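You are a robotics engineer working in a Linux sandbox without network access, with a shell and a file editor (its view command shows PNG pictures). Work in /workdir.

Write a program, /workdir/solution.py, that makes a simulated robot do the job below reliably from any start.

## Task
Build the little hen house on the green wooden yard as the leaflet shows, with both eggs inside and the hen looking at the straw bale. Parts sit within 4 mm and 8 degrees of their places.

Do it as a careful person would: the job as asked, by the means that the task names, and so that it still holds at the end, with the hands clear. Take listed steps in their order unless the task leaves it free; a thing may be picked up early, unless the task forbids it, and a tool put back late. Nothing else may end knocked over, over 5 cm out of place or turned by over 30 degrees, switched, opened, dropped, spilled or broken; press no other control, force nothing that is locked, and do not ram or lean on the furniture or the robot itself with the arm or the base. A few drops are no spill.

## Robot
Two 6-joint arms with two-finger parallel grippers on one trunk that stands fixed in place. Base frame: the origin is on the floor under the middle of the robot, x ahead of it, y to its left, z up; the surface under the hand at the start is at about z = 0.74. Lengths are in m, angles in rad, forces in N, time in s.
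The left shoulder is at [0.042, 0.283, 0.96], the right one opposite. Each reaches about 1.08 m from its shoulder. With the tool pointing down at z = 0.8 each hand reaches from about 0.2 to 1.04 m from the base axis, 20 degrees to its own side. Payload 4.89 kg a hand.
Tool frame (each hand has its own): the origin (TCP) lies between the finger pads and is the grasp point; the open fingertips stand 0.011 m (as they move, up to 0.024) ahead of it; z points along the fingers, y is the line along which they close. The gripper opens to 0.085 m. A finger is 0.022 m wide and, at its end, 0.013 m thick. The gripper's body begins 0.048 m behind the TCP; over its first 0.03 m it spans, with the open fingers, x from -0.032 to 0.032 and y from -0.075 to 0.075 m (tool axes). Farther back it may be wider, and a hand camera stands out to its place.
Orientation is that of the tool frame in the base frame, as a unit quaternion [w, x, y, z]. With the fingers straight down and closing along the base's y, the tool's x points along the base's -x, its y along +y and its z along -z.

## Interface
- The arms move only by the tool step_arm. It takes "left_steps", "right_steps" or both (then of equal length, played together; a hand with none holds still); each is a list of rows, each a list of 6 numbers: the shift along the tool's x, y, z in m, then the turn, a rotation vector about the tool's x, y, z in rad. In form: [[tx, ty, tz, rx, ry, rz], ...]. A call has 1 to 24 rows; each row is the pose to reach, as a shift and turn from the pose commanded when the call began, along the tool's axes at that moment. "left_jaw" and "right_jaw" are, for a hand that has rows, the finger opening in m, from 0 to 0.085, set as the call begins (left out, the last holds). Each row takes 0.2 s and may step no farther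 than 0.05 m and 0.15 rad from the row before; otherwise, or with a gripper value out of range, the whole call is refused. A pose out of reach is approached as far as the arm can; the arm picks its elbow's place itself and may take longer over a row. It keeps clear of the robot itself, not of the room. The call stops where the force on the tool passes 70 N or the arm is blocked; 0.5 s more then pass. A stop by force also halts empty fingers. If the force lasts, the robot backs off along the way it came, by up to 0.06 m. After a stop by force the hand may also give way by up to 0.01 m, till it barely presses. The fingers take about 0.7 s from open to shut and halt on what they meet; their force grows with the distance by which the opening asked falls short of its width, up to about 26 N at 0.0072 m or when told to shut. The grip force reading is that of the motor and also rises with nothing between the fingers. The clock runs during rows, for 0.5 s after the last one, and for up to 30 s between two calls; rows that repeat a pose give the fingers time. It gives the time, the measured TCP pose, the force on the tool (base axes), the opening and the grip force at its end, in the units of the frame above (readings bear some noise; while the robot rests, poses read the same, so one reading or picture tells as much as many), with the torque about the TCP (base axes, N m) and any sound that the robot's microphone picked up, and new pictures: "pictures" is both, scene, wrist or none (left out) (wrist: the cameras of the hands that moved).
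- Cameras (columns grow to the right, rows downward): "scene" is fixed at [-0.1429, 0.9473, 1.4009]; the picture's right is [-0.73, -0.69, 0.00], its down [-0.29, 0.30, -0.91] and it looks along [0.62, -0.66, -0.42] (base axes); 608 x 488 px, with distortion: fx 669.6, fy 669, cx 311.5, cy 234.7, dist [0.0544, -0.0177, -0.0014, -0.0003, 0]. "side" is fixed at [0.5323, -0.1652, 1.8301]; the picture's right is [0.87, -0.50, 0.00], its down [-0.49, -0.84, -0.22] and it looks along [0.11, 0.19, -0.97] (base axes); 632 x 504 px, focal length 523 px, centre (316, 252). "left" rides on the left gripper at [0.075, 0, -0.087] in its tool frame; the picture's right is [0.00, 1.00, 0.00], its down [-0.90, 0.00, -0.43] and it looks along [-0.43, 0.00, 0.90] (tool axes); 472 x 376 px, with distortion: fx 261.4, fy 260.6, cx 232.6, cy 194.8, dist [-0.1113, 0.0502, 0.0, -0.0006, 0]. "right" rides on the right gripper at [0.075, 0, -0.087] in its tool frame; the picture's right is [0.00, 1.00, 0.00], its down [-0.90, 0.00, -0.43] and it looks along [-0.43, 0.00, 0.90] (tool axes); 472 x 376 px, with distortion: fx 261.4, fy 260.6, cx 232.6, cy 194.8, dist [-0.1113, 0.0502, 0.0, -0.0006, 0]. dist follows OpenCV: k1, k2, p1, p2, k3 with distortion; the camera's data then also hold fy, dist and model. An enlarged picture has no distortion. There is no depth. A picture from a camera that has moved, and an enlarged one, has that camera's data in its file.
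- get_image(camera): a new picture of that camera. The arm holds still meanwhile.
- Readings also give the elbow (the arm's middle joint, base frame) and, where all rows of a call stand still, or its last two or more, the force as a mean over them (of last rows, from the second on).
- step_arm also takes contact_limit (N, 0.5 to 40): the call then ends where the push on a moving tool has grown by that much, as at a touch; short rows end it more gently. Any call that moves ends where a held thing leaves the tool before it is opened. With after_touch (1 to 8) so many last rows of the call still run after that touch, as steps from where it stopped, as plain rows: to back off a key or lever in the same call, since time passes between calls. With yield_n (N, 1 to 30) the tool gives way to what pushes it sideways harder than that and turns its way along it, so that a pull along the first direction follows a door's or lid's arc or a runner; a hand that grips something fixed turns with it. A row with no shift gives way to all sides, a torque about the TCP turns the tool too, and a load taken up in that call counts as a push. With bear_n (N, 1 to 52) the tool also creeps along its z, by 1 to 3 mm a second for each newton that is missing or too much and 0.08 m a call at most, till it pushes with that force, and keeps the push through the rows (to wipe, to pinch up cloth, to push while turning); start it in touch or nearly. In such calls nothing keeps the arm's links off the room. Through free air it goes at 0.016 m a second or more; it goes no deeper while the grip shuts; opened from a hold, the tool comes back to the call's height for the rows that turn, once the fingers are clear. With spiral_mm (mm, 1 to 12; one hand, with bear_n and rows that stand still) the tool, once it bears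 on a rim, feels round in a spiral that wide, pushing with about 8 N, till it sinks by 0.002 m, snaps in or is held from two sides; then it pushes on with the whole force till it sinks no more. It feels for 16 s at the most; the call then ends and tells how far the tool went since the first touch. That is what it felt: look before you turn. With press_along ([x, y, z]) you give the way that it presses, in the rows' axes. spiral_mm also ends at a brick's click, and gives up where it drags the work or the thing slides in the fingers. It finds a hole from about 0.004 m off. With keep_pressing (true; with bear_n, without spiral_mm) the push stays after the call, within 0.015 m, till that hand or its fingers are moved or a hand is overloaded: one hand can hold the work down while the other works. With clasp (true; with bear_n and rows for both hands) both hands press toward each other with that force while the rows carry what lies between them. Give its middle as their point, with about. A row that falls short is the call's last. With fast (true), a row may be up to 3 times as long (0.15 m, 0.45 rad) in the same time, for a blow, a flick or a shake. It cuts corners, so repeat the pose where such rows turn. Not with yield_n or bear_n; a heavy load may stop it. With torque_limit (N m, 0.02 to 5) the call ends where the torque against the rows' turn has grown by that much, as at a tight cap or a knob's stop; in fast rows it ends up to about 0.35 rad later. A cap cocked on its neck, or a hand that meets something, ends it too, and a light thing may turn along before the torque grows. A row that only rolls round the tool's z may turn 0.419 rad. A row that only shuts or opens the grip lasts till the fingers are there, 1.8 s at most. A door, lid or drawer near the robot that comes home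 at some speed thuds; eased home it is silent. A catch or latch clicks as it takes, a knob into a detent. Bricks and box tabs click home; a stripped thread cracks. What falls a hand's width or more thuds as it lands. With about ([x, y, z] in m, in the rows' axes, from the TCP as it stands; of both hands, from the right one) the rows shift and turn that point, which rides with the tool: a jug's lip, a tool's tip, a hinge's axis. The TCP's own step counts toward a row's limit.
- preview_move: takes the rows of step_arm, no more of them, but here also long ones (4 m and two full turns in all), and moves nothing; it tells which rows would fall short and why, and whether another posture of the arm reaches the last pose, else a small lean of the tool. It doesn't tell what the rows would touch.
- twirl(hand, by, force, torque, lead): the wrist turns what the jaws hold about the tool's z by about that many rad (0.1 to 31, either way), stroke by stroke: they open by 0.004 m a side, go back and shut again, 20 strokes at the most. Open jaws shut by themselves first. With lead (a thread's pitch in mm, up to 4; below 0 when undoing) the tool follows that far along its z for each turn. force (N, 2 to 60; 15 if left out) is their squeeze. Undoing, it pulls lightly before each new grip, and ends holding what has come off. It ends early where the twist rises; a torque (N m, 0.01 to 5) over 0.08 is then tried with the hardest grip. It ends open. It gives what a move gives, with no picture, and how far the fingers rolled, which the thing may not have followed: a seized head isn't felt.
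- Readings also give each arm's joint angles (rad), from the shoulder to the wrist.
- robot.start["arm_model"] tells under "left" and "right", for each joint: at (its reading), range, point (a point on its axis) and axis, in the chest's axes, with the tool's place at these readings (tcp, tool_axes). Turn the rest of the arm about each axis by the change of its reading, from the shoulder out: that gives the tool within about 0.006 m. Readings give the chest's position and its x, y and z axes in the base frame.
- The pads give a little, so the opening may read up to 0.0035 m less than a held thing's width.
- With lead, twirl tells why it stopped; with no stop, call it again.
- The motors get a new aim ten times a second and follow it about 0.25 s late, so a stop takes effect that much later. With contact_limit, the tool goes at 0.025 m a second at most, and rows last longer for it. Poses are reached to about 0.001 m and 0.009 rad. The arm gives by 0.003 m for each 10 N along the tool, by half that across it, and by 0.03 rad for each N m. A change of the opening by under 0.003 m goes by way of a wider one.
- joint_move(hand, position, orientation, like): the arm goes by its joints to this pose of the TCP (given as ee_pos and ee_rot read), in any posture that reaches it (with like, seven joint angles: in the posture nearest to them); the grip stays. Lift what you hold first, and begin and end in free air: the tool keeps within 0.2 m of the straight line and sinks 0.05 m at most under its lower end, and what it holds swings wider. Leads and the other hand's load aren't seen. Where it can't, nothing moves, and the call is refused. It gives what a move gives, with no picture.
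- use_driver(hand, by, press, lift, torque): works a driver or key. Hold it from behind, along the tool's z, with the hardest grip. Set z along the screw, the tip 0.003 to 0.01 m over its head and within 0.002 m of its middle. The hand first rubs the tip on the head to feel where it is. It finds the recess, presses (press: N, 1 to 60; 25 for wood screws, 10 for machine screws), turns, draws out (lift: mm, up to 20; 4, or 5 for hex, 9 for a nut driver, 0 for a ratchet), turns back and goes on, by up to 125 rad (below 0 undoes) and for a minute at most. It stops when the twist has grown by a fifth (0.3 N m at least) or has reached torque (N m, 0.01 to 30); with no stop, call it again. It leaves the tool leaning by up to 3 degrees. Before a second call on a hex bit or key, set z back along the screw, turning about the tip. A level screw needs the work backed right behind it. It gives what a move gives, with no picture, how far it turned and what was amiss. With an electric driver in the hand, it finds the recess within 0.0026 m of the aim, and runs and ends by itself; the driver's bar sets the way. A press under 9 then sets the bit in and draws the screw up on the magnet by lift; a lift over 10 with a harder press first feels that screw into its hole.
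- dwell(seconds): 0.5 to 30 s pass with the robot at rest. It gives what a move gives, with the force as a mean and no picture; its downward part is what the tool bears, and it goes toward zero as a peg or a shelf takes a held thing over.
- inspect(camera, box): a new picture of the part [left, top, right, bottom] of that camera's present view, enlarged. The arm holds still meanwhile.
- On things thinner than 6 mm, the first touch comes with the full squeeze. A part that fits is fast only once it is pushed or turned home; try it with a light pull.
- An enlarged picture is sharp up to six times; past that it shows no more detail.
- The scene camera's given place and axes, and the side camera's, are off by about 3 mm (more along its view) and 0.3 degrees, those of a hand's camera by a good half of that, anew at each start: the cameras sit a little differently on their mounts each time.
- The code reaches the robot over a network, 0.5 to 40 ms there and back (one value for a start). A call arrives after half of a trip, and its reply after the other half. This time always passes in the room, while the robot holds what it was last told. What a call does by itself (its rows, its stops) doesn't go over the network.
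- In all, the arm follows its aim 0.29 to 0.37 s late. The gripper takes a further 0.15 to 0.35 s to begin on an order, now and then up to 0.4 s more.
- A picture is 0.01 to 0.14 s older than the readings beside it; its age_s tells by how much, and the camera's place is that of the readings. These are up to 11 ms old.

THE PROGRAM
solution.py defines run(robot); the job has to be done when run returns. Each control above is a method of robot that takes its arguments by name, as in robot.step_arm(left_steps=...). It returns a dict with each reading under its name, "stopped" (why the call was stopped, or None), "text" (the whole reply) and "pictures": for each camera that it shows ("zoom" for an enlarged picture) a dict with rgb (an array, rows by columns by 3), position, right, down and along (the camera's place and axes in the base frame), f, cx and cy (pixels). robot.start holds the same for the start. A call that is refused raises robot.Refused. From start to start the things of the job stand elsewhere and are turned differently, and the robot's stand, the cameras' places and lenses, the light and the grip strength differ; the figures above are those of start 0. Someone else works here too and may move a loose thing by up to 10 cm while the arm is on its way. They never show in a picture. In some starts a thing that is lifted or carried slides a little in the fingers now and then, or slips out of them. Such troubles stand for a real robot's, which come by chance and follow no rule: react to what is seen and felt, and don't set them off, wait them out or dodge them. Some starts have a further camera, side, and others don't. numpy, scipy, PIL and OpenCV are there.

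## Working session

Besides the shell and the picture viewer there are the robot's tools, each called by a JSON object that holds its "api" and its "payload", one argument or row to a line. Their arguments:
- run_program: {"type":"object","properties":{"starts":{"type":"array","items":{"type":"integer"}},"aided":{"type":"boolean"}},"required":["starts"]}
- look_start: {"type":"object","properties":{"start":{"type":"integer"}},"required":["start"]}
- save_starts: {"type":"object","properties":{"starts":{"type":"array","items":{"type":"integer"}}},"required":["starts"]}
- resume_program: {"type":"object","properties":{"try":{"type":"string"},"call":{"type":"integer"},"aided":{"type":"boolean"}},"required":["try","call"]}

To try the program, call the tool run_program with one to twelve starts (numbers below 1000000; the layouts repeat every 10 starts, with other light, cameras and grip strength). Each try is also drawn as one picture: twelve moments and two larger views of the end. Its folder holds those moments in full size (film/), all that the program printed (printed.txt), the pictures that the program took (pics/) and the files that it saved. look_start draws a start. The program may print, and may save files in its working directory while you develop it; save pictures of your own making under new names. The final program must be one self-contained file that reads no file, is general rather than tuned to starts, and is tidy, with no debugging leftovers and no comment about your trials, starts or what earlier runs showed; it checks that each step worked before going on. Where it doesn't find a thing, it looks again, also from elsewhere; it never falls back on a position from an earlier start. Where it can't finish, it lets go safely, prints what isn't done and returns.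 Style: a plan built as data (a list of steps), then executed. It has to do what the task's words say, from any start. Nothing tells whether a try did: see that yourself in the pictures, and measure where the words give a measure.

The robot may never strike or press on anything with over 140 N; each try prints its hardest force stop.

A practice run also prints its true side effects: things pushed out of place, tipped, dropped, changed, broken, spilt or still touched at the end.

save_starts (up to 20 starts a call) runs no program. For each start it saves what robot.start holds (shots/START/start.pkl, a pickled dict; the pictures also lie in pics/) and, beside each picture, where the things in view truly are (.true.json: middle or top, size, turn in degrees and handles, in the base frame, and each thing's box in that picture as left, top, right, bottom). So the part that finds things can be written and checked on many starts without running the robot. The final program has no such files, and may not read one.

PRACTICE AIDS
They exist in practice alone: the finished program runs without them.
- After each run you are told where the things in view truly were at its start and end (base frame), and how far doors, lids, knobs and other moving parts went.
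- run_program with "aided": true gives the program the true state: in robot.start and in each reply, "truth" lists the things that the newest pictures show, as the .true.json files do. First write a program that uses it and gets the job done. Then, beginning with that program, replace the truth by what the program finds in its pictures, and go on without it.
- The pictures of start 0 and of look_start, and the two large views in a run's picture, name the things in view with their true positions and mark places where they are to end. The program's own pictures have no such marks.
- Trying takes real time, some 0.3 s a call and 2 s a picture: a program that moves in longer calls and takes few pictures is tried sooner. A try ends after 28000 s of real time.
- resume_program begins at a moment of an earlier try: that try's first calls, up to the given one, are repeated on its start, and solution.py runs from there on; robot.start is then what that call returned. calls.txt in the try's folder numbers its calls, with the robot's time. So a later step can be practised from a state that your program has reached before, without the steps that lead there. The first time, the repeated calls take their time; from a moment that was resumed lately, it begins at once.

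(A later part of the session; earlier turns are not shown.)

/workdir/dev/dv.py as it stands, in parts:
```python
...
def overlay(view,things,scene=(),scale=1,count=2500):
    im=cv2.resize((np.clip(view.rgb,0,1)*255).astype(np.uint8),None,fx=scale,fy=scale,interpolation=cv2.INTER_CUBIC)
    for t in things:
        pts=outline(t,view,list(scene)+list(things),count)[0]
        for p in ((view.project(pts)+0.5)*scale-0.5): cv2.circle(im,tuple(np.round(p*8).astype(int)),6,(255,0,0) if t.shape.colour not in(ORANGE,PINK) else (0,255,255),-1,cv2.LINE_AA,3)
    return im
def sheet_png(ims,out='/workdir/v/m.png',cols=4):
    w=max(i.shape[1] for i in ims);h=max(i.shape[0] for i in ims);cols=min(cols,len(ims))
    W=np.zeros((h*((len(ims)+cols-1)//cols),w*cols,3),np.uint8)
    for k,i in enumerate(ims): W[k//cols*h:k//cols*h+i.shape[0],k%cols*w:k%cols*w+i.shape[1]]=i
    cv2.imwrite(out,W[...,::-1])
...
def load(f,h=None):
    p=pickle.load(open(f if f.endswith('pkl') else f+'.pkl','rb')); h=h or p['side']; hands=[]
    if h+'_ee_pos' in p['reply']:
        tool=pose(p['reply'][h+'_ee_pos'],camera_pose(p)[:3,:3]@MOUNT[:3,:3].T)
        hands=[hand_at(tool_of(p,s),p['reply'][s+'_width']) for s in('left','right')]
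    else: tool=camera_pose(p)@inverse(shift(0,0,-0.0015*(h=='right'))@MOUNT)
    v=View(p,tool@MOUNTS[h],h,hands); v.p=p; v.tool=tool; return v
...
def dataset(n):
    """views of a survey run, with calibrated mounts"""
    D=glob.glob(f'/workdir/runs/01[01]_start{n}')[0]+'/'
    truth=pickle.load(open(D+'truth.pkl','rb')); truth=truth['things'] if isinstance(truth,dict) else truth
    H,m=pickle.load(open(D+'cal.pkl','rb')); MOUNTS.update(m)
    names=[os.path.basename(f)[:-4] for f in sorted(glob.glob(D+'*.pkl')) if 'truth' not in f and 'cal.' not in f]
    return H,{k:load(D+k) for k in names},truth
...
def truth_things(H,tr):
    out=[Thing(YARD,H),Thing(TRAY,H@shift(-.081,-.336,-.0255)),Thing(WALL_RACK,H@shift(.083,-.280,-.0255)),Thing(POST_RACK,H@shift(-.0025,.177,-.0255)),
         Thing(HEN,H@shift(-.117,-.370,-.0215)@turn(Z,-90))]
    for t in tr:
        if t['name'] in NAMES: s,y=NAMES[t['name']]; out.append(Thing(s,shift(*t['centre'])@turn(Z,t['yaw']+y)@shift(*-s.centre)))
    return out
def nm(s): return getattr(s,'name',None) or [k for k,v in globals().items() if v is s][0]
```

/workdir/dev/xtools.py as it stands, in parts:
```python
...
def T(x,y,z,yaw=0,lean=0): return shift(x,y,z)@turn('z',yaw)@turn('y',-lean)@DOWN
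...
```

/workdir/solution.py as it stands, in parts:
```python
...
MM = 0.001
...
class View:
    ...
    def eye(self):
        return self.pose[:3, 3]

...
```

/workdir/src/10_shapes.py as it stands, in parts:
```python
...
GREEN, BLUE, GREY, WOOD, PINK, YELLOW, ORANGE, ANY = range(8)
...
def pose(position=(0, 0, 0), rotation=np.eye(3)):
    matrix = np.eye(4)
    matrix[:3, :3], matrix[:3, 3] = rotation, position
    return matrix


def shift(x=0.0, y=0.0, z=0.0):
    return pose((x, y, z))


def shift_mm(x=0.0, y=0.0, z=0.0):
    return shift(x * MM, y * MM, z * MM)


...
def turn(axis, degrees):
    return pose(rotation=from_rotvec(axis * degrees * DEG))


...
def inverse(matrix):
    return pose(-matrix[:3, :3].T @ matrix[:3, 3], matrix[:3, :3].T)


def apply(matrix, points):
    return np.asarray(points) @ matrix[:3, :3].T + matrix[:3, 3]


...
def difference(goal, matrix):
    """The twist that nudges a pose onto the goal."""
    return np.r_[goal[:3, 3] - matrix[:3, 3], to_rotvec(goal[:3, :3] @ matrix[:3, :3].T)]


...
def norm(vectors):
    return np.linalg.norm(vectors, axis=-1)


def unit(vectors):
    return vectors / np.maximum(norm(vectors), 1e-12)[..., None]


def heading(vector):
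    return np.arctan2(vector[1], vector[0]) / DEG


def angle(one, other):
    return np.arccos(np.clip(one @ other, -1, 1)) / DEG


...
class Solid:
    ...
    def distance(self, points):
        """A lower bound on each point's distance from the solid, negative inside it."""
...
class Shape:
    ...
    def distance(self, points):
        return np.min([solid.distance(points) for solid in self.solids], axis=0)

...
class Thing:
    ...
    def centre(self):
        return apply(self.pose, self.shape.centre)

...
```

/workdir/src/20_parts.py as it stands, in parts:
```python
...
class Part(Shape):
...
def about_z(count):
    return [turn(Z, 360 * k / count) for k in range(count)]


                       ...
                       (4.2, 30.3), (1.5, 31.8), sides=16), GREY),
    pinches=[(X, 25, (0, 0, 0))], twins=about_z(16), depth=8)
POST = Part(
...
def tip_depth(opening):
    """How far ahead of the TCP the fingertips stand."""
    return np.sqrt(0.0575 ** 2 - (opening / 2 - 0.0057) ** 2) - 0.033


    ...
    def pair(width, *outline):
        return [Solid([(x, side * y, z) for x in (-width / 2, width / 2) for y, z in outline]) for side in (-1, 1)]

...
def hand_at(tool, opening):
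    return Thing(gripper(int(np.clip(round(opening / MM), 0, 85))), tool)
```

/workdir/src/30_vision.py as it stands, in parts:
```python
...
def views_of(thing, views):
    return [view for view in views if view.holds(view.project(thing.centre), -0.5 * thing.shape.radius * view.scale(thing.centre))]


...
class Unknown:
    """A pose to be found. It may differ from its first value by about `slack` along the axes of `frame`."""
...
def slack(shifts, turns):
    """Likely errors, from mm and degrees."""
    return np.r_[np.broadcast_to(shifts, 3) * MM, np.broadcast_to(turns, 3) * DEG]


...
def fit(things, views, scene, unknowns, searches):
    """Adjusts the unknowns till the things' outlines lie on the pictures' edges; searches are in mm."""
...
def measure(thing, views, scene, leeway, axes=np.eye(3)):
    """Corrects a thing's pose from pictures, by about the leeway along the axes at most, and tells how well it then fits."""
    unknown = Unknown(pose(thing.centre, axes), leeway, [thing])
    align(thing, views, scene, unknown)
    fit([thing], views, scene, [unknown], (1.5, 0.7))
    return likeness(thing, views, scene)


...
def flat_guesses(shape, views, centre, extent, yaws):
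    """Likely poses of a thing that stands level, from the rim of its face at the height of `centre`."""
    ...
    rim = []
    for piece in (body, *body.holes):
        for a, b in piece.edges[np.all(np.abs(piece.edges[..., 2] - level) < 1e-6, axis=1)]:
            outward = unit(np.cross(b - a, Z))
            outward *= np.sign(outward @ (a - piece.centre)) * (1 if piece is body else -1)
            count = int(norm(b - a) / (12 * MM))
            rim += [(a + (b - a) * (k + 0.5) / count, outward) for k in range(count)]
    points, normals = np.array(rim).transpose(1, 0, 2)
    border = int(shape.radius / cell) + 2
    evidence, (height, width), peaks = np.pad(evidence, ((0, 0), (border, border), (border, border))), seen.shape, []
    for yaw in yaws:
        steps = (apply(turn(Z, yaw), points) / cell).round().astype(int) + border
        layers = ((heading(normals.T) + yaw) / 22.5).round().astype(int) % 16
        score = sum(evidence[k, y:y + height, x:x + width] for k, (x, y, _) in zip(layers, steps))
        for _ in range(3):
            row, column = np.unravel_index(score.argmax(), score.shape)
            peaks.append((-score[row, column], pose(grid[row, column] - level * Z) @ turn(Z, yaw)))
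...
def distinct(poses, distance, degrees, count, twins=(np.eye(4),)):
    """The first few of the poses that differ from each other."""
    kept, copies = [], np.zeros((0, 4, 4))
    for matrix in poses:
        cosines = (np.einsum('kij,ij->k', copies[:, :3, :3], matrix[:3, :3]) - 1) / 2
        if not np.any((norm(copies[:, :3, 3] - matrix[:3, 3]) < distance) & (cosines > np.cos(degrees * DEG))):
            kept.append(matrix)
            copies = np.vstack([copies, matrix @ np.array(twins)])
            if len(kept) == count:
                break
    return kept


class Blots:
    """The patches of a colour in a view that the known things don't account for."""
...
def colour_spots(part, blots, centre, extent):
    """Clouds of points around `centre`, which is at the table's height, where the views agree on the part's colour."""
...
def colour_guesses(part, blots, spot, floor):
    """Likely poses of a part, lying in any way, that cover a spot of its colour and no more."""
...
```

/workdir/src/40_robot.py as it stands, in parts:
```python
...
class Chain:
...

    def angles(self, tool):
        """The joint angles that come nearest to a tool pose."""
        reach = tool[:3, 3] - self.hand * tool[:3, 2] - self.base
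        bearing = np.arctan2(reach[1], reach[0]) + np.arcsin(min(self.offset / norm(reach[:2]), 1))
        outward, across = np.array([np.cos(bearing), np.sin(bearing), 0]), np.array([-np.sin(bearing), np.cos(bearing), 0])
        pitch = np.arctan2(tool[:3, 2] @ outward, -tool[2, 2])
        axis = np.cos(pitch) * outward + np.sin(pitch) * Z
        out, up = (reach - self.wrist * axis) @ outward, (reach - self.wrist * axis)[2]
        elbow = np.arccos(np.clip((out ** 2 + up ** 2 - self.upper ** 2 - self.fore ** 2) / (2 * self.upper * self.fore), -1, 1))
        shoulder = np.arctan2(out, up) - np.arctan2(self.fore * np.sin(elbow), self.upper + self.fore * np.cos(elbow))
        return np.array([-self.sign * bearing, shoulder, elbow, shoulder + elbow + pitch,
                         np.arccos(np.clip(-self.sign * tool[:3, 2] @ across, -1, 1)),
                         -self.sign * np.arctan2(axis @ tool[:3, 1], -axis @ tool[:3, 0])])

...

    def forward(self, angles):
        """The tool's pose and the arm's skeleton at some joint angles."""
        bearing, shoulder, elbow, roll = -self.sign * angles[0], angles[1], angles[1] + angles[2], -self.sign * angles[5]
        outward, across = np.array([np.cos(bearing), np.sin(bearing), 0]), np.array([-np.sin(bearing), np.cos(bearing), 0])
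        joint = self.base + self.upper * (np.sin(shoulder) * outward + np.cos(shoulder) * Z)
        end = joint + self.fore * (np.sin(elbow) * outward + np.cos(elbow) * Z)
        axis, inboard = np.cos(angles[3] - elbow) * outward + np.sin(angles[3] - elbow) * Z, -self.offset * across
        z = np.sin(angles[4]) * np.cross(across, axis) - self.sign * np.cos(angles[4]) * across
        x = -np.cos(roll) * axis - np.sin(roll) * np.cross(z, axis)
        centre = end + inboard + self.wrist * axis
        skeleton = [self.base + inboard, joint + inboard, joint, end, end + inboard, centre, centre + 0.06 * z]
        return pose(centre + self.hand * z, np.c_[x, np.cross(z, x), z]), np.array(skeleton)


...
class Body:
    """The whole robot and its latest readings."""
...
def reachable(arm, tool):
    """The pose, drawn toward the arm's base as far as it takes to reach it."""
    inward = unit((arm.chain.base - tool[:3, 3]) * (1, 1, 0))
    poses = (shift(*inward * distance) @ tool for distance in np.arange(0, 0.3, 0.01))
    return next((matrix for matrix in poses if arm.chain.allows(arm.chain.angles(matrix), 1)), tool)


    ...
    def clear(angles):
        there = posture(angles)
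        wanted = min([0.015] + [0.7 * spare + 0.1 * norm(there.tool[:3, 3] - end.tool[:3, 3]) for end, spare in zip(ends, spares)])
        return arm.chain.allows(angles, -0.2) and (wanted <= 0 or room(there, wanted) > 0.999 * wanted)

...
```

```bash
cd /workdir && cat > src/50_grasps.py <<'E'


# ---------------------------------------------------------------- grasps

BITES = np.array([2, 3, 4.5, 6, 8, 10, 13, 17, 22, 28, 36, 44]) * MM
SPREAD = 0.012      # how much wider than a part the fingers stand around it
STANDOFF = 0.06     # from how far back the hand comes in along its fingers
HOVER = 0.02        # how high over the rim of its place a part is held for measuring


@dataclass(eq=False)
class Grasp:
    """A tool pose in a part's frame, the width between the pads there, and how poor a hold it gives."""
    part: Part
    tool: np.ndarray
    width: float
    cost: float

    @functools.cached_property
    def fits(self):
        """Whether the hand gets there without touching the part."""
        stages = [(0, 2 * MM)] + [(back, SPREAD) for back in (0, 0.012, 0.025, 0.04)]
        return all(gap(hand_at(self.tool @ shift(z=-back), self.width + spread), [Thing(self.part, np.eye(4))], 0.6 * MM) > 0.5 * MM
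                   for back, spread in stages)


@functools.cache
def grasps(part):
    """All ways to hold a part, from where its faces meet the pads."""
    found = []
    balance = np.average([solid.centre for solid in part.solids], 0, [solid.volume for solid in part.solids])
    steps = np.arange(-part.radius, part.radius, MM)
    for axis, width, middle in part.pinches:
        width, up = width * MM, unit(np.cross(axis, X if abs(axis @ X) < 0.9 else Y))
        origin = part.centre + axis * (axis @ (np.array(middle) * MM - part.centre))
        contact = origin + (steps[:, None, None] * up + steps[:, None] * np.cross(axis, up)).reshape(-1, 3)
        for side in (axis, -axis):
            contact = contact[part.distance(contact + side * (width / 2 - 0.6 * MM)) < 0]
            contact = contact[part.distance(contact + side * (width / 2 + 0.6 * MM)) > 0]
        for degrees in range(0, 360, 15):
            axes = turn(axis, degrees)[:3, :3] @ np.c_[np.cross(axis, up), axis, up]
            across, plane, deep = (contact @ axes).T
            for offset in (across.min() + across.max()) / 2 + np.arange(-6, 7) * max(5 * MM, part.radius / 7):
                strip = np.abs(across - offset) < 0.011
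                if not strip.any() or not across.min() - 6 * MM < offset < across.max() + 6 * MM:
                    continue
                for tip in deep[strip].min() + BITES[BITES < np.ptp(deep[strip]) + 8 * MM]:
                    touched = contact[strip & (deep < tip) & (deep > tip - 0.037)]
                    lever, off_pad = touched.mean(0) - balance, abs((touched.mean(0) @ axes)[0] - offset)
                    cost = 300 / np.sqrt(len(touched)) + (0.6 * abs(lever @ np.cross(axis, Z)) + 0.1 * norm(lever) + off_pad) / MM
                    tool = pose(axes @ (offset, plane[0], tip - tip_depth(width)), axes)
                    found += [Grasp(part, tool @ roll, width, cost) for roll in about_z(2)]
    return found


def elbow_room(arm, tool, width, rise, scene, ease=1.0):
    """The room that an arm has at a grasp, on the way in along its fingers and rising by a height; 0 if out of reach."""
    stages = [(tool @ shift(z=-back), width + SPREAD) for back in (0, 0.015, 0.03, STANDOFF)]
    stages += [(shift(z=height) @ tool, width) for height in np.linspace(0, rise, int(rise / 0.015) + 2)]
    room = 6 * MM
    for matrix, opening in stages:
        posture = arm.posture(matrix, opening, ease=ease)
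        room = posture.room(scene, room) if posture else 0
        if room < 0.7 * MM * ease:
            return 0
    return room


def strain(arm, tools):
    """How awkward tool poses are for an arm: leaning, far off, or with the camera turned away."""
    lean, outward = angle(tools[..., :3, 2], -Z), (tools[..., :3, 3] - arm.chain.base) * (1, 1, 0)
    return np.where(lean < 92, 0.3 * lean + 30 * norm(outward) + 2 * (unit(outward) * tools[..., :3, 0]).sum(-1), np.inf)


class Access:
    """What it costs an arm to hold a part, with each of its grasps, at the best of some alike things and their twins."""

    def __init__(self, arm, things, scene):
        self.arm, self.scene, self.part = arm, scene, things[0].shape
        self.options = [(thing, twin) for thing in things for twin in self.part.twins]
        poses = np.array([thing.pose @ twin for thing, twin in self.options])
        self.tools = poses[:, None] @ np.array([grasp.tool for grasp in grasps(self.part)])
        self.strains = strain(arm, self.tools)
        self.least = self.strains.min(0) + 20 / 6

    def best(self, index):
        """The cost, thing and twin for the grasp with this index."""
        grasp, best = grasps(self.part)[index], (np.inf, None, None)
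        for option in np.argsort(self.strains[:, index]):
            thing, twin = self.options[option]
            if self.strains[option, index] + 20 / 6 >= best[0] - 1:
                break
            others = [other for other in self.scene if other is not thing]
            room = elbow_room(self.arm, self.tools[option, index], grasp.width, self.part.depth + HOVER, others)
            if room and grasp.fits and self.strains[option, index] + 20 * MM / room < best[0]:
                best = self.strains[option, index] + 20 * MM / room, thing, twin
        return best


@dataclass
class Pick:
    """An arm, a thing, and the grasp to take on one of its twins."""
    cost: float
    arm: Arm
    thing: Thing
    twin: np.ndarray
    grasp: Grasp

    @property
    def tool(self):
        return self.thing.pose @ self.twin @ self.grasp.tool


def picks(*accesses):
    """Picks that suit all the accesses, roughly from the best on; their thing and twin are those of the first access."""
    every = grasps(accesses[0].part)
    bounds = np.array([grasp.cost for grasp in every]) + sum(access.least for access in accesses)
    for index in np.argsort(bounds)[:np.isfinite(bounds).sum()]:
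        results = list(itertools.takewhile(lambda result: result[1], (access.best(index) for access in accesses[::-1])))
        if len(results) == len(accesses):
            yield Pick(every[index].cost + sum(result[0] for result in results), accesses[0].arm, *results[-1][1:], every[index])


def direct_pick(arms, things, place, scene):
    """The best pick of one of the things from which it can be put straight into its place, if there is any."""
    found = [pick for arm in arms
             for pick in itertools.islice(picks(Access(arm, things, scene), Access(arm, [place], scene)), 12)]
    return min(found, key=lambda pick: pick.cost, default=None)
E
cat > dev/mkscene.py <<'E'
exec(open('/workdir/dev/dv.py').read())
out={}
for n in range(30,40):
    H,V,tr=dataset(n); T=truth_things(H,tr)
    vs=[v for k,v in V.items() if k[1]=='s' and k[-1] in'ab']
    scene=T+[Thing(GROUND,H),Thing(BRACKETS,H)]
    for part in (BALE,VANE):
        if part is VANE: vs+=[V['vane%d'%k] for k in range(3)]
        blots=[Blots(v,part.colour,scene) for v in vs]
        spots=colour_spots(part,blots,apply(H,(.03,0,TABLE_TOP*MM)),(.3,.55)); o=[]
        for spot in spots[:2]:
            for g in colour_guesses(part,blots,spot,H[2,3]+TABLE_TOP*MM):
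                t=Thing(part,g); l=measure(t,vs,scene,slack(1+part.radius/MM*.04,7)); o.append((l.weight,l.share,t))
        w,s,t=max(o,key=lambda o:o[0]); scene.append(t)
        print(n,nm(part),round(w),round(float(s),2),(inverse(H)@t.pose)[:3,3]*1000,t.pose[2,:3])
    out[n]=(H,[([k for k,v in globals().items() if v is t.shape and k.isupper()][0],t.pose) for t in scene])
pickle.dump(out,open('/workdir/dev/scenes.pkl','wb'))
E
python3 dev/mkscene.py
```

```text
30 straw bale 39 0.4 [-143.96 -236.88    2.65] [-0.05  0.03 -1.  ]
30 weather vane 257 0.48 [-135.88 -145.98  -16.79] [ 0.02  0.96 -0.29]
31 straw bale 200 0.61 [-143.91 -177.63  -25.7 ] [-0.02  0.    1.  ]
31 weather vane 236 0.54 [-172.57 -276.85  -15.03] [-0. -0.  1.]
32 straw bale 136 0.59 [-125.89 -206.02    3.75] [-0.03  0.   -1.  ]
32 weather vane 265 0.52 [  -7.69 -339.98   -8.48] [0.18 0.48 0.86]
33 straw bale 141 0.58 [-135.38 -210.02    3.45] [ 0.01  0.03 -1.  ]
33 weather vane 439 0.7 [ 183.98 -389.81  -24.74] [0.55 0.73 0.4 ]
34 straw bale 145 0.57 [-150.43 -202.04    2.75] [ 0.02 -0.01 -1.  ]
34 weather vane 370 0.66 [ 184.7  -395.1   -24.63] [0.53 0.76 0.38]
35 straw bale 281 0.72 [-113.93 -165.3   -26.73] [-0.01 -0.01  1.  ]
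35 weather vane 585 0.7 [ -14.15 -429.25  -24.86] [0.26 0.96 0.11]
36 straw bale 165 0.65 [-158.75 -229.46  -27.28] [-0.01  0.    1.  ]
36 weather vane 684 0.68 [ -72.69 -228.99  -17.27] [-0.    0.97 -0.26]
37 straw bale 272 0.68 [ -76.7  -157.44  -25.24] [-0.04 -0.    1.  ]
37 weather vane 766 0.7 [ -71.95 -227.45  -16.52] [-0.    0.96 -0.26]
38 straw bale 120 0.55 [-143.12 -225.91  -26.34] [-0.01  0.02  1.  ]
38 weather vane 547 0.78 [ 111.48 -103.18  -16.46] [-0.19  0.97 -0.11]
39 straw bale 144 0.68 [-162.3  -150.43  -23.6 ] [ 0.04 -0.01  1.  ]
39 weather vane 318 0.63 [-168.64 -389.11  -14.1 ] [ 0. -0.  1.]
```

```bash
cd /workdir && cat > src/25_plan.py <<'E'


# ---------------------------------------------------------------- the leaflet's steps

@dataclass(eq=False)
class Step:
    """Put a part at a place, given in the yard's frame; `on` names the steps whose parts receive it."""
    name: str
    part: Part
    place: np.ndarray
    on: tuple = ()


def at(x, y, z, yaw=0):
    return shift_mm(x, y, z) @ turn(Z, yaw)


# The yard's frame has its origin on the yard under the middle of the house; the path leads to the front along -x.
POSTS = ('back left post', 'back right post', 'front left post', 'front right post')
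PLAN = [
    Step('nest', NEST, at(0, 0, -5.5)),
    Step('left egg', EGG, at(0, 16, 5.5), on=('nest',)),
    Step('right egg', EGG, at(0, -16, 5.5), on=('nest',)),
    Step('back left post', POST, at(50, 60, -17)),
    Step('back right post', POST, at(50, -60, -17)),
    Step('front left post', POST, at(-50, 60, -17)),
    Step('front right post', POST, at(-50, -60, -17)),
    Step('back wall', PLAIN_WALL, at(50, 0, 0, yaw=90), on=POSTS[:2]),
    Step('left wall', WINDOW_WALL, at(0, 60, 0), on=POSTS[::2]),
    Step('right wall', WINDOW_WALL, at(0, -60, 0), on=POSTS[1::2]),
    Step('front wall', DOOR_WALL, at(-50, 0, 0, yaw=90), on=POSTS[2:]),
    Step('ceiling frame', FRAME, at(0, 0, 81), on=POSTS),
    Step('back gable', GABLE, at(50, 0, 91, yaw=90), on=('ceiling frame',)),
    Step('front gable', GABLE, at(-50, 0, 91, yaw=90), on=('ceiling frame',)),
    Step('roof', ROOF, at(0, 0, 141), on=('back gable', 'front gable')),
    Step('straw bale', BALE, at(-105, 65, -8)),
    Step('hen', HEN, at(-105, -60, -14, yaw=90)),
    Step('weather vane', VANE, at(0, 0, 172.5, yaw=-90), on=('roof',)),
]
E
cat >> dev/dv.py <<'E'
def scene_of(n):
    H,l=pickle.load(open('/workdir/dev/scenes.pkl','rb'))[n]
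    return H,[Thing(globals()[k],p) for k,p in l]
def fake_body():
    class R: start=pickle.load(open('/workdir/shots/0/start.pkl','rb'))
    return Body(R)
def tell(t): return 'lean %2.0f>%4.0f cam %4.0f'%(angle(t[:3,2],-Z),heading(t[:3,2]),heading(t[:3,0]))
E
cat > dev/t3.py <<'E'
exec(open('/workdir/dev/dv.py').read())
b=fake_body()
for n in map(int,sys.argv[1:]):
    H,scene=scene_of(n); loose=[t for t in scene if isinstance(t.shape,Part)]
    for step in PLAN:
        t0=time.time(); place=Thing(step.part,H@step.place)
        things=[t for t in loose if t.shape is step.part]
        p=direct_pick(b.arms,things,place,scene)
        if p is None: print(n,step.name,'NONE %.1fs'%(time.time()-t0)); thing=things[0]
        else:
            k=grasps(step.part).index(p.grasp); c,_,tw=Access(p.arm,[place],scene).best(k); dst=place.pose@tw@p.grasp.tool; thing=p.thing
            if len(sys.argv)<3 or p.cost>105 or step.name in('hen','weather vane','straw bale') or angle(dst[:3,2],-Z)>20:
              print(n,'%-16s %4.1fs %-5s cost %3.0f (%2.0f) w%2.0f'%(step.name,time.time()-t0,p.arm.side,p.cost,p.grasp.cost,p.grasp.width/MM),'tip',(apply(p.grasp.tool,(0,0,tip_depth(p.grasp.width)))*1000).round(),tell(p.tool),'|',tell(dst),len(grasps(step.part)))
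        loose.remove(thing); thing.pose=place.pose
E
python3 dev/t3.py 30
```

```text
30 nest             11.1s right cost  77 (21) w68 tip [ 0.  0. 10.] lean  0>   0 cam -176 | lean  0> -97 cam -180 17012
30 left egg         28.9s right cost 117 (66) w25 tip [ 0.  0. 11.] lean  0>  23 cam -158 | lean  0> -97 cam -135 1184
30 right egg        36.2s right cost 118 (66) w25 tip [ 0.  0. 11.] lean  0>  23 cam -158 | lean  0> -97 cam -112 1184
30 back left post    2.7s left  cost  61 (17) w18 tip [ 0.  0. 54.] lean  0>   0 cam -180 | lean  0> -97 cam -180 5244
30 back right post   1.5s left  cost  65 (17) w18 tip [ 0.  0. 54.] lean  0>   0 cam -180 | lean  0> -97 cam -180 5244
30 front left post   2.3s left  cost  63 (17) w18 tip [ 0.  0. 54.] lean  0>   0 cam -180 | lean  0> -97 cam -180 5244
30 front right post  4.1s left  cost  67 (17) w18 tip [ 0.  0. 54.] lean  0>   0 cam -180 | lean  0> -97 cam -180 5244
30 back wall        28.4s right cost  65 (13) w 4 tip [ 0.  0. 42.] lean  0>   0 cam  180 | lean  0> -97 cam  -90 10680
30 left wall        45.5s right cost  63 (13) w 4 tip [ 0.  0. 42.] lean  0>   0 cam  180 | lean  0> -97 cam -180 10664
30 right wall       37.8s right cost  62 (13) w 4 tip [ 0.  0. 42.] lean  0>   0 cam  180 | lean  0> -97 cam -180 10664
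30 front wall       84.4s right cost  66 (17) w 4 tip [ 0.  0. 50.] lean  0>   0 cam  180 | lean  0> -97 cam  -90 9920
30 ceiling frame    49.4s left  cost  77 (31) w28 tip [48. -0.  4.] lean  0>-160 cam -160 | lean  0> -97 cam   90 11536
30 back gable        3.5s right cost  65 (12) w 4 tip [-0.  0. 13.] lean  0>   0 cam  180 | lean  0> -97 cam  -90 5924
30 front gable       1.8s right cost  62 (11) w 4 tip [-0.  0.  5.] lean  0>   0 cam  180 | lean  0> -97 cam  -90 5924
30 roof             107.5s left  cost  66 (17) w16 tip [0. 0. 2.] lean  0>   0 cam -178 | lean  0> -97 cam -180 9384
30 straw bale       11.5s right cost  79 (26) w44 tip [-5.  0. 20.] lean  4>-122 cam -155 | lean  0> -97 cam -180 17112
30 hen              26.0s right cost 102 (31) w14 tip [-12.   0.  32.] lean 45> -90 cam   90 | lean 45>  90 cam  -90 8324
30 weather vane NONE 6.2s/workdir/src/50_grasps.py:49: RuntimeWarning: Mean of empty slice.
  lever, off_pad = touched.mean(0) - balance, abs((touched.mean(0) @ axes)[0] - offset)
numpy/_core/_methods.py:136: RuntimeWarning: invalid value encountered in divide
  ret = um.true_divide(
/workdir/src/50_grasps.py:50: RuntimeWarning: divide by zero encountered in scalar divide
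  cost = 300 / np.sqrt(len(touched)) + (0.6 * abs(lever @ np.cross(axis, Z)) + 0.1 * norm(lever) + off_pad) / MM
```

```bash
cd /workdir && python3 - <<'E'
s=open('src/40_robot.py').read()
old=s[s.index('    def angles(self, tool):'):s.index('    def forward(self')]
new='''    def angles(self, tools):
        """The joint angles that come nearest to a tool pose, or to each of many."""
        x, y, z, position = np.moveaxis(tools[..., :3, :], (-1, -2), (0, 1))
        reach = (position.T - self.hand * z.T - self.base).T
        bearing = np.arctan2(reach[1], reach[0]) + np.arcsin(np.clip(self.offset / np.hypot(reach[0], reach[1]), -1, 1))

        def outward(vector):
            return vector[0] * np.cos(bearing) + vector[1] * np.sin(bearing)

        pitch = np.arctan2(outward(z), -z[2])
        out, up = outward(reach) - self.wrist * np.cos(pitch), reach[2] - self.wrist * np.sin(pitch)
        elbow = np.arccos(np.clip((out ** 2 + up ** 2 - self.upper ** 2 - self.fore ** 2) / (2 * self.upper * self.fore), -1, 1))
        shoulder = np.arctan2(out, up) - np.arctan2(self.fore * np.sin(elbow), self.upper + self.fore * np.cos(elbow))
        tilt = np.arccos(np.clip(self.sign * (z[0] * np.sin(bearing) - z[1] * np.cos(bearing)), -1, 1))
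        roll = np.arctan2(*(outward(axis) * np.cos(pitch) + axis[2] * np.sin(pitch) for axis in (y, -x)))
        return np.stack([-self.sign * bearing, shoulder, elbow, shoulder + elbow + pitch, tilt, -self.sign * roll], -1)

    def allows(self, angles, ease=1.0):
        """Whether the joints stay off their ends and the arm isn't stretched or folded, with an ease from 0 to 1."""
        inside = np.all(np.abs(angles - self.limits.mean(1)) < np.ptp(self.limits, axis=1) / 2 - 0.04 - 0.11 * ease, axis=-1)
        elbow, tilt = angles[..., 2], angles[..., 4]
        return inside & (elbow > 0.15 + 0.2 * ease) & (elbow < 2.5) & (np.abs(np.cos(tilt)) < 0.95 - 0.03 * ease)

'''
s=s.replace(old,new).replace("arm.chain.angles(matrix), 1))","arm.chain.angles(matrix)))")
open('src/40_robot.py','w').write(s)
s=open('src/50_grasps.py').read()
s=s.replace('''                    lever, off_pad = touched.mean(0) - balance, abs((touched.mean(0) @ axes)[0] - offset)
                    cost = 300 / np.sqrt(len(touched)) + (0.6 * abs(lever @ np.cross(axis, Z)) + 0.1 * norm(lever) + off_pad) / MM
''','''                    if len(touched) < 8:
                        continue
                    lever, off_pad = touched.mean(0) - balance, abs((touched.mean(0) @ axes)[0] - offset)
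                    cost = 300 / np.sqrt(len(touched)) * (1 + norm(lever) / 0.05) + (0.6 * abs(lever @ level) + off_pad) / MM
''').replace("width, up = width * MM, unit(np.cross(axis, X if abs(axis @ X) < 0.9 else Y))","width, level, up = width * MM, np.cross(axis, Z), unit(np.cross(axis, X if abs(axis @ X) < 0.9 else Y))")
old=s[s.index('def strain('):]
new='''def strain(arm, tools):
    """How awkward tool poses are for an arm: leaning, far off, or with the camera turned away; endless if out of reach."""
    lean, outward = angle(tools[..., :3, 2], -Z), (tools[..., :3, 3] - arm.chain.base) * (1, 1, 0)
    cost = 0.3 * lean + 30 * norm(outward) + 2 * (unit(outward) * tools[..., :3, 0]).sum(-1)
    return np.where(arm.chain.allows(arm.chain.angles(tools)) & (lean < 92), cost, np.inf)


class Access:
    """What it costs an arm to hold a part, with each of its grasps, at the best of some alike things and their twins."""

    def __init__(self, arm, things, scene):
        self.arm, self.scene, self.part = arm, scene, things[0].shape
        self.options = [(thing, twin) for thing in things for twin in self.part.twins]
        poses = np.array([thing.pose @ twin for thing, twin in self.options])
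        self.tools = poses[:, None] @ np.array([grasp.tool for grasp in grasps(self.part)])
        raised = shift(z=self.part.depth + HOVER) @ self.tools
        self.strains = np.maximum(strain(arm, self.tools), strain(arm, raised))
        self.least = self.strains.min(0) + CRAMP / ROOMY

    def best(self, index):
        """The cost, thing and twin for the grasp with this index."""
        grasp, best = grasps(self.part)[index], (np.inf, None, None)
        for option in np.argsort(self.strains[:, index]):
            thing, twin = self.options[option]
            if self.strains[option, index] + CRAMP / ROOMY >= best[0] - 1 or not grasp.fits:
                break
            others = [other for other in self.scene if other is not thing]
            room = elbow_room(self.arm, self.tools[option, index], grasp.width, self.part.depth + HOVER, others)
            if room and self.strains[option, index] + CRAMP / room < best[0]:
                best = self.strains[option, index] + CRAMP / room, thing, twin
        return best


@dataclass
class Pick:
    """An arm, a thing, and the grasp to take on one of its twins."""
    cost: float
    arm: Arm
    thing: Thing
    twin: np.ndarray
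    grasp: Grasp

    @property
    def tool(self):
        return self.thing.pose @ self.twin @ self.grasp.tool


def best_picks(choices, count):
    """The best few picks. A choice lists accesses of one arm that a grasp must all suit; the first tells what to pick."""
    every, found = grasps(choices[0][0].part), []
    bounds = np.array([[grasp.cost for grasp in every] + sum(access.least for access in choice) for choice in choices])
    for which, index in zip(*np.unravel_index(np.argsort(bounds, axis=None)[:np.isfinite(bounds).sum()], bounds.shape)):
        if len(found) >= count and bounds[which, index] > found[count - 1].cost - 1:
            break
        results = list(itertools.takewhile(lambda result: result[1], (access.best(index) for access in choices[which])))
        if len(results) == len(choices[which]):
            cost = every[index].cost + sum(result[0] for result in results)
            found.append(Pick(cost, choices[which][0].arm, *results[0][1:], every[index]))
            found.sort(key=lambda pick: pick.cost)
    return found[:count]


def direct_pick(arms, things, place, scene):
    """The best pick of one of the things from which it can be put straight into its place, if there is any."""
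    return next(iter(best_picks([(Access(arm, things, scene), Access(arm, [place], scene)) for arm in arms], 1)), None)
'''
s=s.replace(old,new).replace("    room = 6 * MM\n","    room = ROOMY\n")
s=s.replace("for measuring\n","for measuring\nROOMY = 0.006       # more room than this around the hand is no better\nCRAMP = 0.012       # divided by the room around the hand, this adds to a grasp's cost\n")
open('src/50_grasps.py','w').write(s)
s=open('src/20_parts.py').read()
s=s.replace("twins=about_z(16)","twins=about_z(8)")
open('src/20_parts.py','w').write(s)
E
python3 dev/t3.py 30; python3 dev/t3.py 35 37
```

```text
30 nest              4.0s right cost  75 (22) w68 tip [ 0.  0. 10.] lean  0>   0 cam -176 | lean  0> -97 cam -180 16122
30 left egg         13.2s right cost 115 (69) w25 tip [ 0.  0. 11.] lean  0>-180 cam -180 | lean  0> -97 cam -135 1094
30 right egg         5.7s right cost 116 (69) w25 tip [ 0.  0. 11.] lean  0>   0 cam -180 | lean  0> -97 cam  -90 1094
30 back left post    1.6s left  cost  63 (21) w18 tip [ 0.  0. 54.] lean  0>   0 cam -180 | lean  0> -97 cam -180 4896
30 back right post   0.8s left  cost  67 (21) w18 tip [ 0.  0. 54.] lean  0>   0 cam -180 | lean  0> -97 cam -180 4896
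30 front left post   0.6s left  cost  65 (21) w18 tip [ 0.  0. 54.] lean  0>   0 cam -180 | lean  0> -97 cam -180 4896
30 front right post  0.5s left  cost  69 (21) w18 tip [ 0.  0. 54.] lean  0>   0 cam -180 | lean  0> -97 cam -180 4896
30 back wall         2.7s right cost  65 (15) w 4 tip [ 0.  0. 42.] lean  0>   0 cam  180 | lean  0> -97 cam  -90 9970
30 left wall         2.4s right cost  63 (15) w 4 tip [ 0.  0. 42.] lean  0>   0 cam  180 | lean  0> -97 cam -180 9958
30 right wall        0.6s right cost  61 (15) w 4 tip [ 0.  0. 42.] lean  0>   0 cam  180 | lean  0> -97 cam -180 9958
30 front wall        1.5s right cost  69 (23) w 4 tip [ 0.  0. 50.] lean  0>   0 cam  180 | lean  0> -97 cam  -90 9130
30 ceiling frame     3.5s left  cost  90 (45) w28 tip [48. -0.  2.] lean  0>-160 cam -160 | lean  0> -97 cam   90 10786
30 back gable        1.5s right cost  63 (14) w 4 tip [-0.  0. 13.] lean  0>   0 cam  180 | lean  0> -97 cam  -90 5428
30 front gable       0.3s right cost  59 (12) w 4 tip [-0.  0.  5.] lean  0>   0 cam  180 | lean  0> -97 cam  -90 5428
30 roof              2.1s left  cost  68 (21) w16 tip [0. 0. 2.] lean  0>   0 cam -178 | lean  0> -97 cam -180 8774
30 straw bale       21.0s right cost  75 (33) w44 tip [-5.  0. 22.] lean  4>-122 cam -155 | lean  0> -97 cam -180 16184
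30 hen              29.6s right cost 103 (35) w14 tip [-12.   0.  32.] lean 45> -90 cam   90 | lean 45>  90 cam  -90 7886
30 weather vane NONE 2.2s
35 left egg          9.3s right cost 118 (69) w25 tip [ 0.  0. 11.] lean  0>   0 cam -180 | lean  0>-103 cam -135 1094
35 right egg         5.8s right cost 121 (69) w25 tip [ 0.  0. 11.] lean  0>   0 cam -180 | lean  0>-103 cam  -90 1094
35 straw bale       27.6s right cost  77 (29) w44 tip [-5.  0. 20.] lean  1> -51 cam -103 | lean  0>-103 cam -180 16184
35 hen              23.3s right cost 108 (35) w14 tip [-12.   0.  32.] lean 45> -90 cam   90 | lean 45>  90 cam  -90 7886
35 weather vane NONE 1.3s
37 left egg          7.0s right cost 117 (69) w25 tip [ 0.  0. 11.] lean  0>   0 cam -180 | lean  0>-175 cam -135 1094
37 right egg         5.6s right cost 120 (69) w25 tip [ 0.  0. 11.] lean  0>   0 cam -180 | lean  0>-175 cam  -90 1094
37 straw bale       17.9s right cost  78 (21) w44 tip [ 0.  0. 15.] lean 13> -74 cam  107 | lean 15>   0 cam -180 16184
37 hen              17.9s right cost 107 (35) w14 tip [-12.   0.  32.] lean 45> -90 cam   90 | lean 45>  90 cam  -90 7886
37 weather vane NONE 0.2s
```

```bash
cd /workdir && cat >> src/30_vision.py <<'E'


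def rated(things, views, scene, leeway):
    """The things, each corrected from the pictures, with their likenesses; the best borne out comes first."""
    return sorted([(thing, measure(thing, views, scene, leeway)) for thing in things], key=lambda pair: -pair[1].weight)


def level_candidates(shape, views, scene, centre, extent, yaws):
    """Where a thing that stands level may be, with the face that has its rim at the height of `centre`."""
    leeway = slack(3, 2) if isinstance(shape, Part) else slack((3, 3, 2), (0.01, 0.01, 1.5))
    return rated([Thing(shape, guess) for guess in flat_guesses(shape, views, centre, extent, yaws)], views, scene, leeway)


def loose_candidates(part, views, scene, centre, extent):
    """Where a loose part may be, around a `centre` at the table's height."""
    if part.colour == WOOD:
        return level_candidates(part, views, scene, centre + 16 * MM * Z, extent, np.arange(-90, 90, 3))
    blots = [Blots(view, part.colour, scene) for view in views]
    guesses = [guess for spot in colour_spots(part, blots, centre, extent)[:3]
               for guess in colour_guesses(part, blots, spot, centre[2])]
    return rated([Thing(part, guess) for guess in guesses], views, scene, slack(1 + 0.04 * part.radius / MM, 7))


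def seated_parts(holder, views, scene):
    """The parts that stand in a holder's slots. They hide each other, so each slot is judged again with the others filled."""
    options = [Thing(part, holder.pose @ seat) for part, seats in SEATS[holder.shape].items() for seat in seats]
    slots = distinct([option.pose for option in options], 20 * MM, 181, len(options))
    filled = [None] * len(slots)
    for index in 2 * list(range(len(slots))):
        others = scene + [thing for k, thing in enumerate(filled) if thing and k != index]
        here = [option for option in options if norm((option.pose - slots[index])[:2, 3]) < 20 * MM]
        for option in here:
            fit([option], views, others, [Unknown(pose(option.centre), slack(0.7, 0.5), [option])], (1.5,))
        thing, seen = max([(option, likeness(option, views, others)) for option in here], key=lambda pair: pair[1].weight)
        filled[index] = thing if seen.share > 0.35 else None
    return [thing for thing in filled if thing]
E
python3 - <<'E'
s=open('/workdir/src/10_shapes.py').read()
s=s.replace("np.any((norm(copies","np.any((norm(copies")
open('/workdir/src/10_shapes.py','w').write(s)
s=open('/workdir/src/30_vision.py').read()
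s=s.replace('''    slots = distinct([option.pose for option in options], 20 * MM, 181, len(options))
''','''    slots = distinct([shift(*option.pose[:2, 3]) for option in options], 20 * MM, 1, len(options))
''')
open('/workdir/src/30_vision.py','w').write(s)
E
cat > dev/t4.py <<'E'
exec(open('/workdir/dev/dv.py').read())
_l=likeness; LOG=[]
def likeness(t,v,s):
    r=_l(t,v,s); LOG.append((nm(t.shape)[:4],round(r.weight),round(float(r.share),2))); return r
for n in map(int,sys.argv[1:]):
    H,V,tr=dataset(n); T=truth_things(H,tr)
    vs=[v for k,v in V.items() if k[1]=='s' and k[-1] in'ab']
    scene=T[:4]+[Thing(GROUND,H)]
    for h in T[1:4]:
        t0=time.time(); LOG.clear(); got=seated_parts(h,vs,scene); scene+=got
        print(n,nm(h.shape),'%.1fs'%(time.time()-t0),[(nm(t.shape)[:4],round(min([norm(x.centre-t.centre)*1000 for x in T if x.shape is t.shape]+[99]),1).__float__()) for t in got])
        L=LOG[len(LOG)//2:]; print('    ',[l for l in L if l[2]>.2])
    t0=time.time()
    for k in('ls0','rs0'):
        c=level_candidates(YARD,[V[k]],[],np.array([.7,0,.77]),(.3,.4),np.arange(0,360,3))
        print(k,[(round(l.weight),round(float(l.share),2)) for _,l in c],difference(c[0][0].pose,H)*1000,time.time()-t0)
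E
python3 dev/t4.py 30 35 38
```

```text
30 TRAY 4.8s [('hen', 0.4), ('egg', 0.2), ('egg', 0.2)]
     [('hen', 176, 0.52), ('egg', 117, 0.72), ('egg', 118, 0.74)]
30 WALL_RACK 3.3s [('wind', 1.5), ('door', 1.7), ('gabl', 0.6), ('gabl', 0.5)]
     [('door', 101, 0.57), ('wind', 172, 0.8), ('plai', 96, 0.57), ('door', 123, 0.72), ('wind', 73, 0.59), ('plai', 86, 0.6), ('gabl', 192, 0.51), ('gabl', 217, 0.66)]
30 POST_RACK 1.1s [('post', 0.5), ('post', 0.6), ('post', 0.6), ('post', 0.6)]
     [('post', 353, 0.79), ('post', 615, 0.78), ('post', 519, 0.79), ('post', 238, 0.76)]Traceback (most recent call last):
  File "/workdir/dev/t4.py", line 15, in <module>
    c=level_candidates(YARD,[V[k]],[],np.array([.7,0,.77]),(.3,.4),np.arange(0,360,3))
  File "/workdir/src/30_vision.py", line 427, in level_candidates
    return rated([Thing(shape, guess) for guess in flat_guesses(shape, views, centre, extent, yaws)], views, scene, leeway)
                                                   ~~~~~~~~~~~~^^^^^^^^^^^^^^^^^^^^^^^^^^^^^^^^^^^^
  File "/workdir/src/30_vision.py", line 305, in flat_guesses
    score = sum(evidence[k, y:y + height, x:x + width] for k, (x, y, _) in zip(layers, steps))
ValueError: operands could not be broadcast together with shapes (320,240) (320,0) 
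```

```bash
cd /workdir && sed -i 's/border = int(shape.radius \/ cell) + 2/border = int(norm(points).max() \/ cell) + 2/' src/30_vision.py && cat > /tmp/a.py <<'E'
exec(open('/workdir/dev/dv.py').read())
H,V,tr=dataset(30); T=truth_things(H,tr)
vs=[v for k,v in V.items() if k[1]=='s' and k[-1] in'ab']
for t in T:
    if t.shape.colour in(PINK,YELLOW):
        print(nm(t.shape),(inverse(T[2].pose)@t.pose)[:3,3]*1000,likeness(t,vs,T),[(k,round(float(likeness(t,[v],T).share),2)) for k,v in V.items() if k[:2]=='rs' and k[-1] in 'ab' and views_of(t,[v])])
W=[t for t in T if t.shape.colour in(PINK,YELLOW)]
sheet_png([overlay(V[k],W,T,1.3,500) for k in('rs0a','rs1a','rs1b','rs2a','rs2b','rs3b')],cols=3)
E
python3 /tmp/a.py
```

```text
plain wall [ 0.02 20.88  3.68] Likeness(share=np.float64(0.11877575736277536), weight=np.float64(-81.24648634209262)) [('rs2a', 0.09), ('rs3a', 0.0), ('rs3b', 0.18)]
window wall [  0.02 -23.12   3.68] Likeness(share=np.float64(0.1854644242524353), weight=np.float64(-68.25146515141454)) [('rs2a', 0.19), ('rs3b', 0.0)]
doorway wall [  0.02 -67.12   3.68] Likeness(share=np.float64(0.042269477540931355), weight=np.float64(-85.55523437304537)) [('rs2a', 0.04)]
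window wall [   0.02 -111.12    3.68] Likeness(share=np.float64(0.09915468890533813), weight=np.float64(-69.89065171866167)) [('rs2a', 0.09), ('rs2b', 0.09)]
gable [  0.03 109.88  17.68] Likeness(share=np.float64(0.576747533698082), weight=np.float64(169.88658253104043)) [('rs0a', 0.6), ('rs0b', 0.6), ('rs3a', 0.5), ('rs3b', 0.46)]
gable [ 0.03 65.88 17.68] Likeness(share=np.float64(0.5226135673109811), weight=np.float64(212.92850528709536)) [('rs0a', 0.52), ('rs0b', 0.0), ('rs2a', 0.71), ('rs3a', 0.59), ('rs3b', 0.45)]
```

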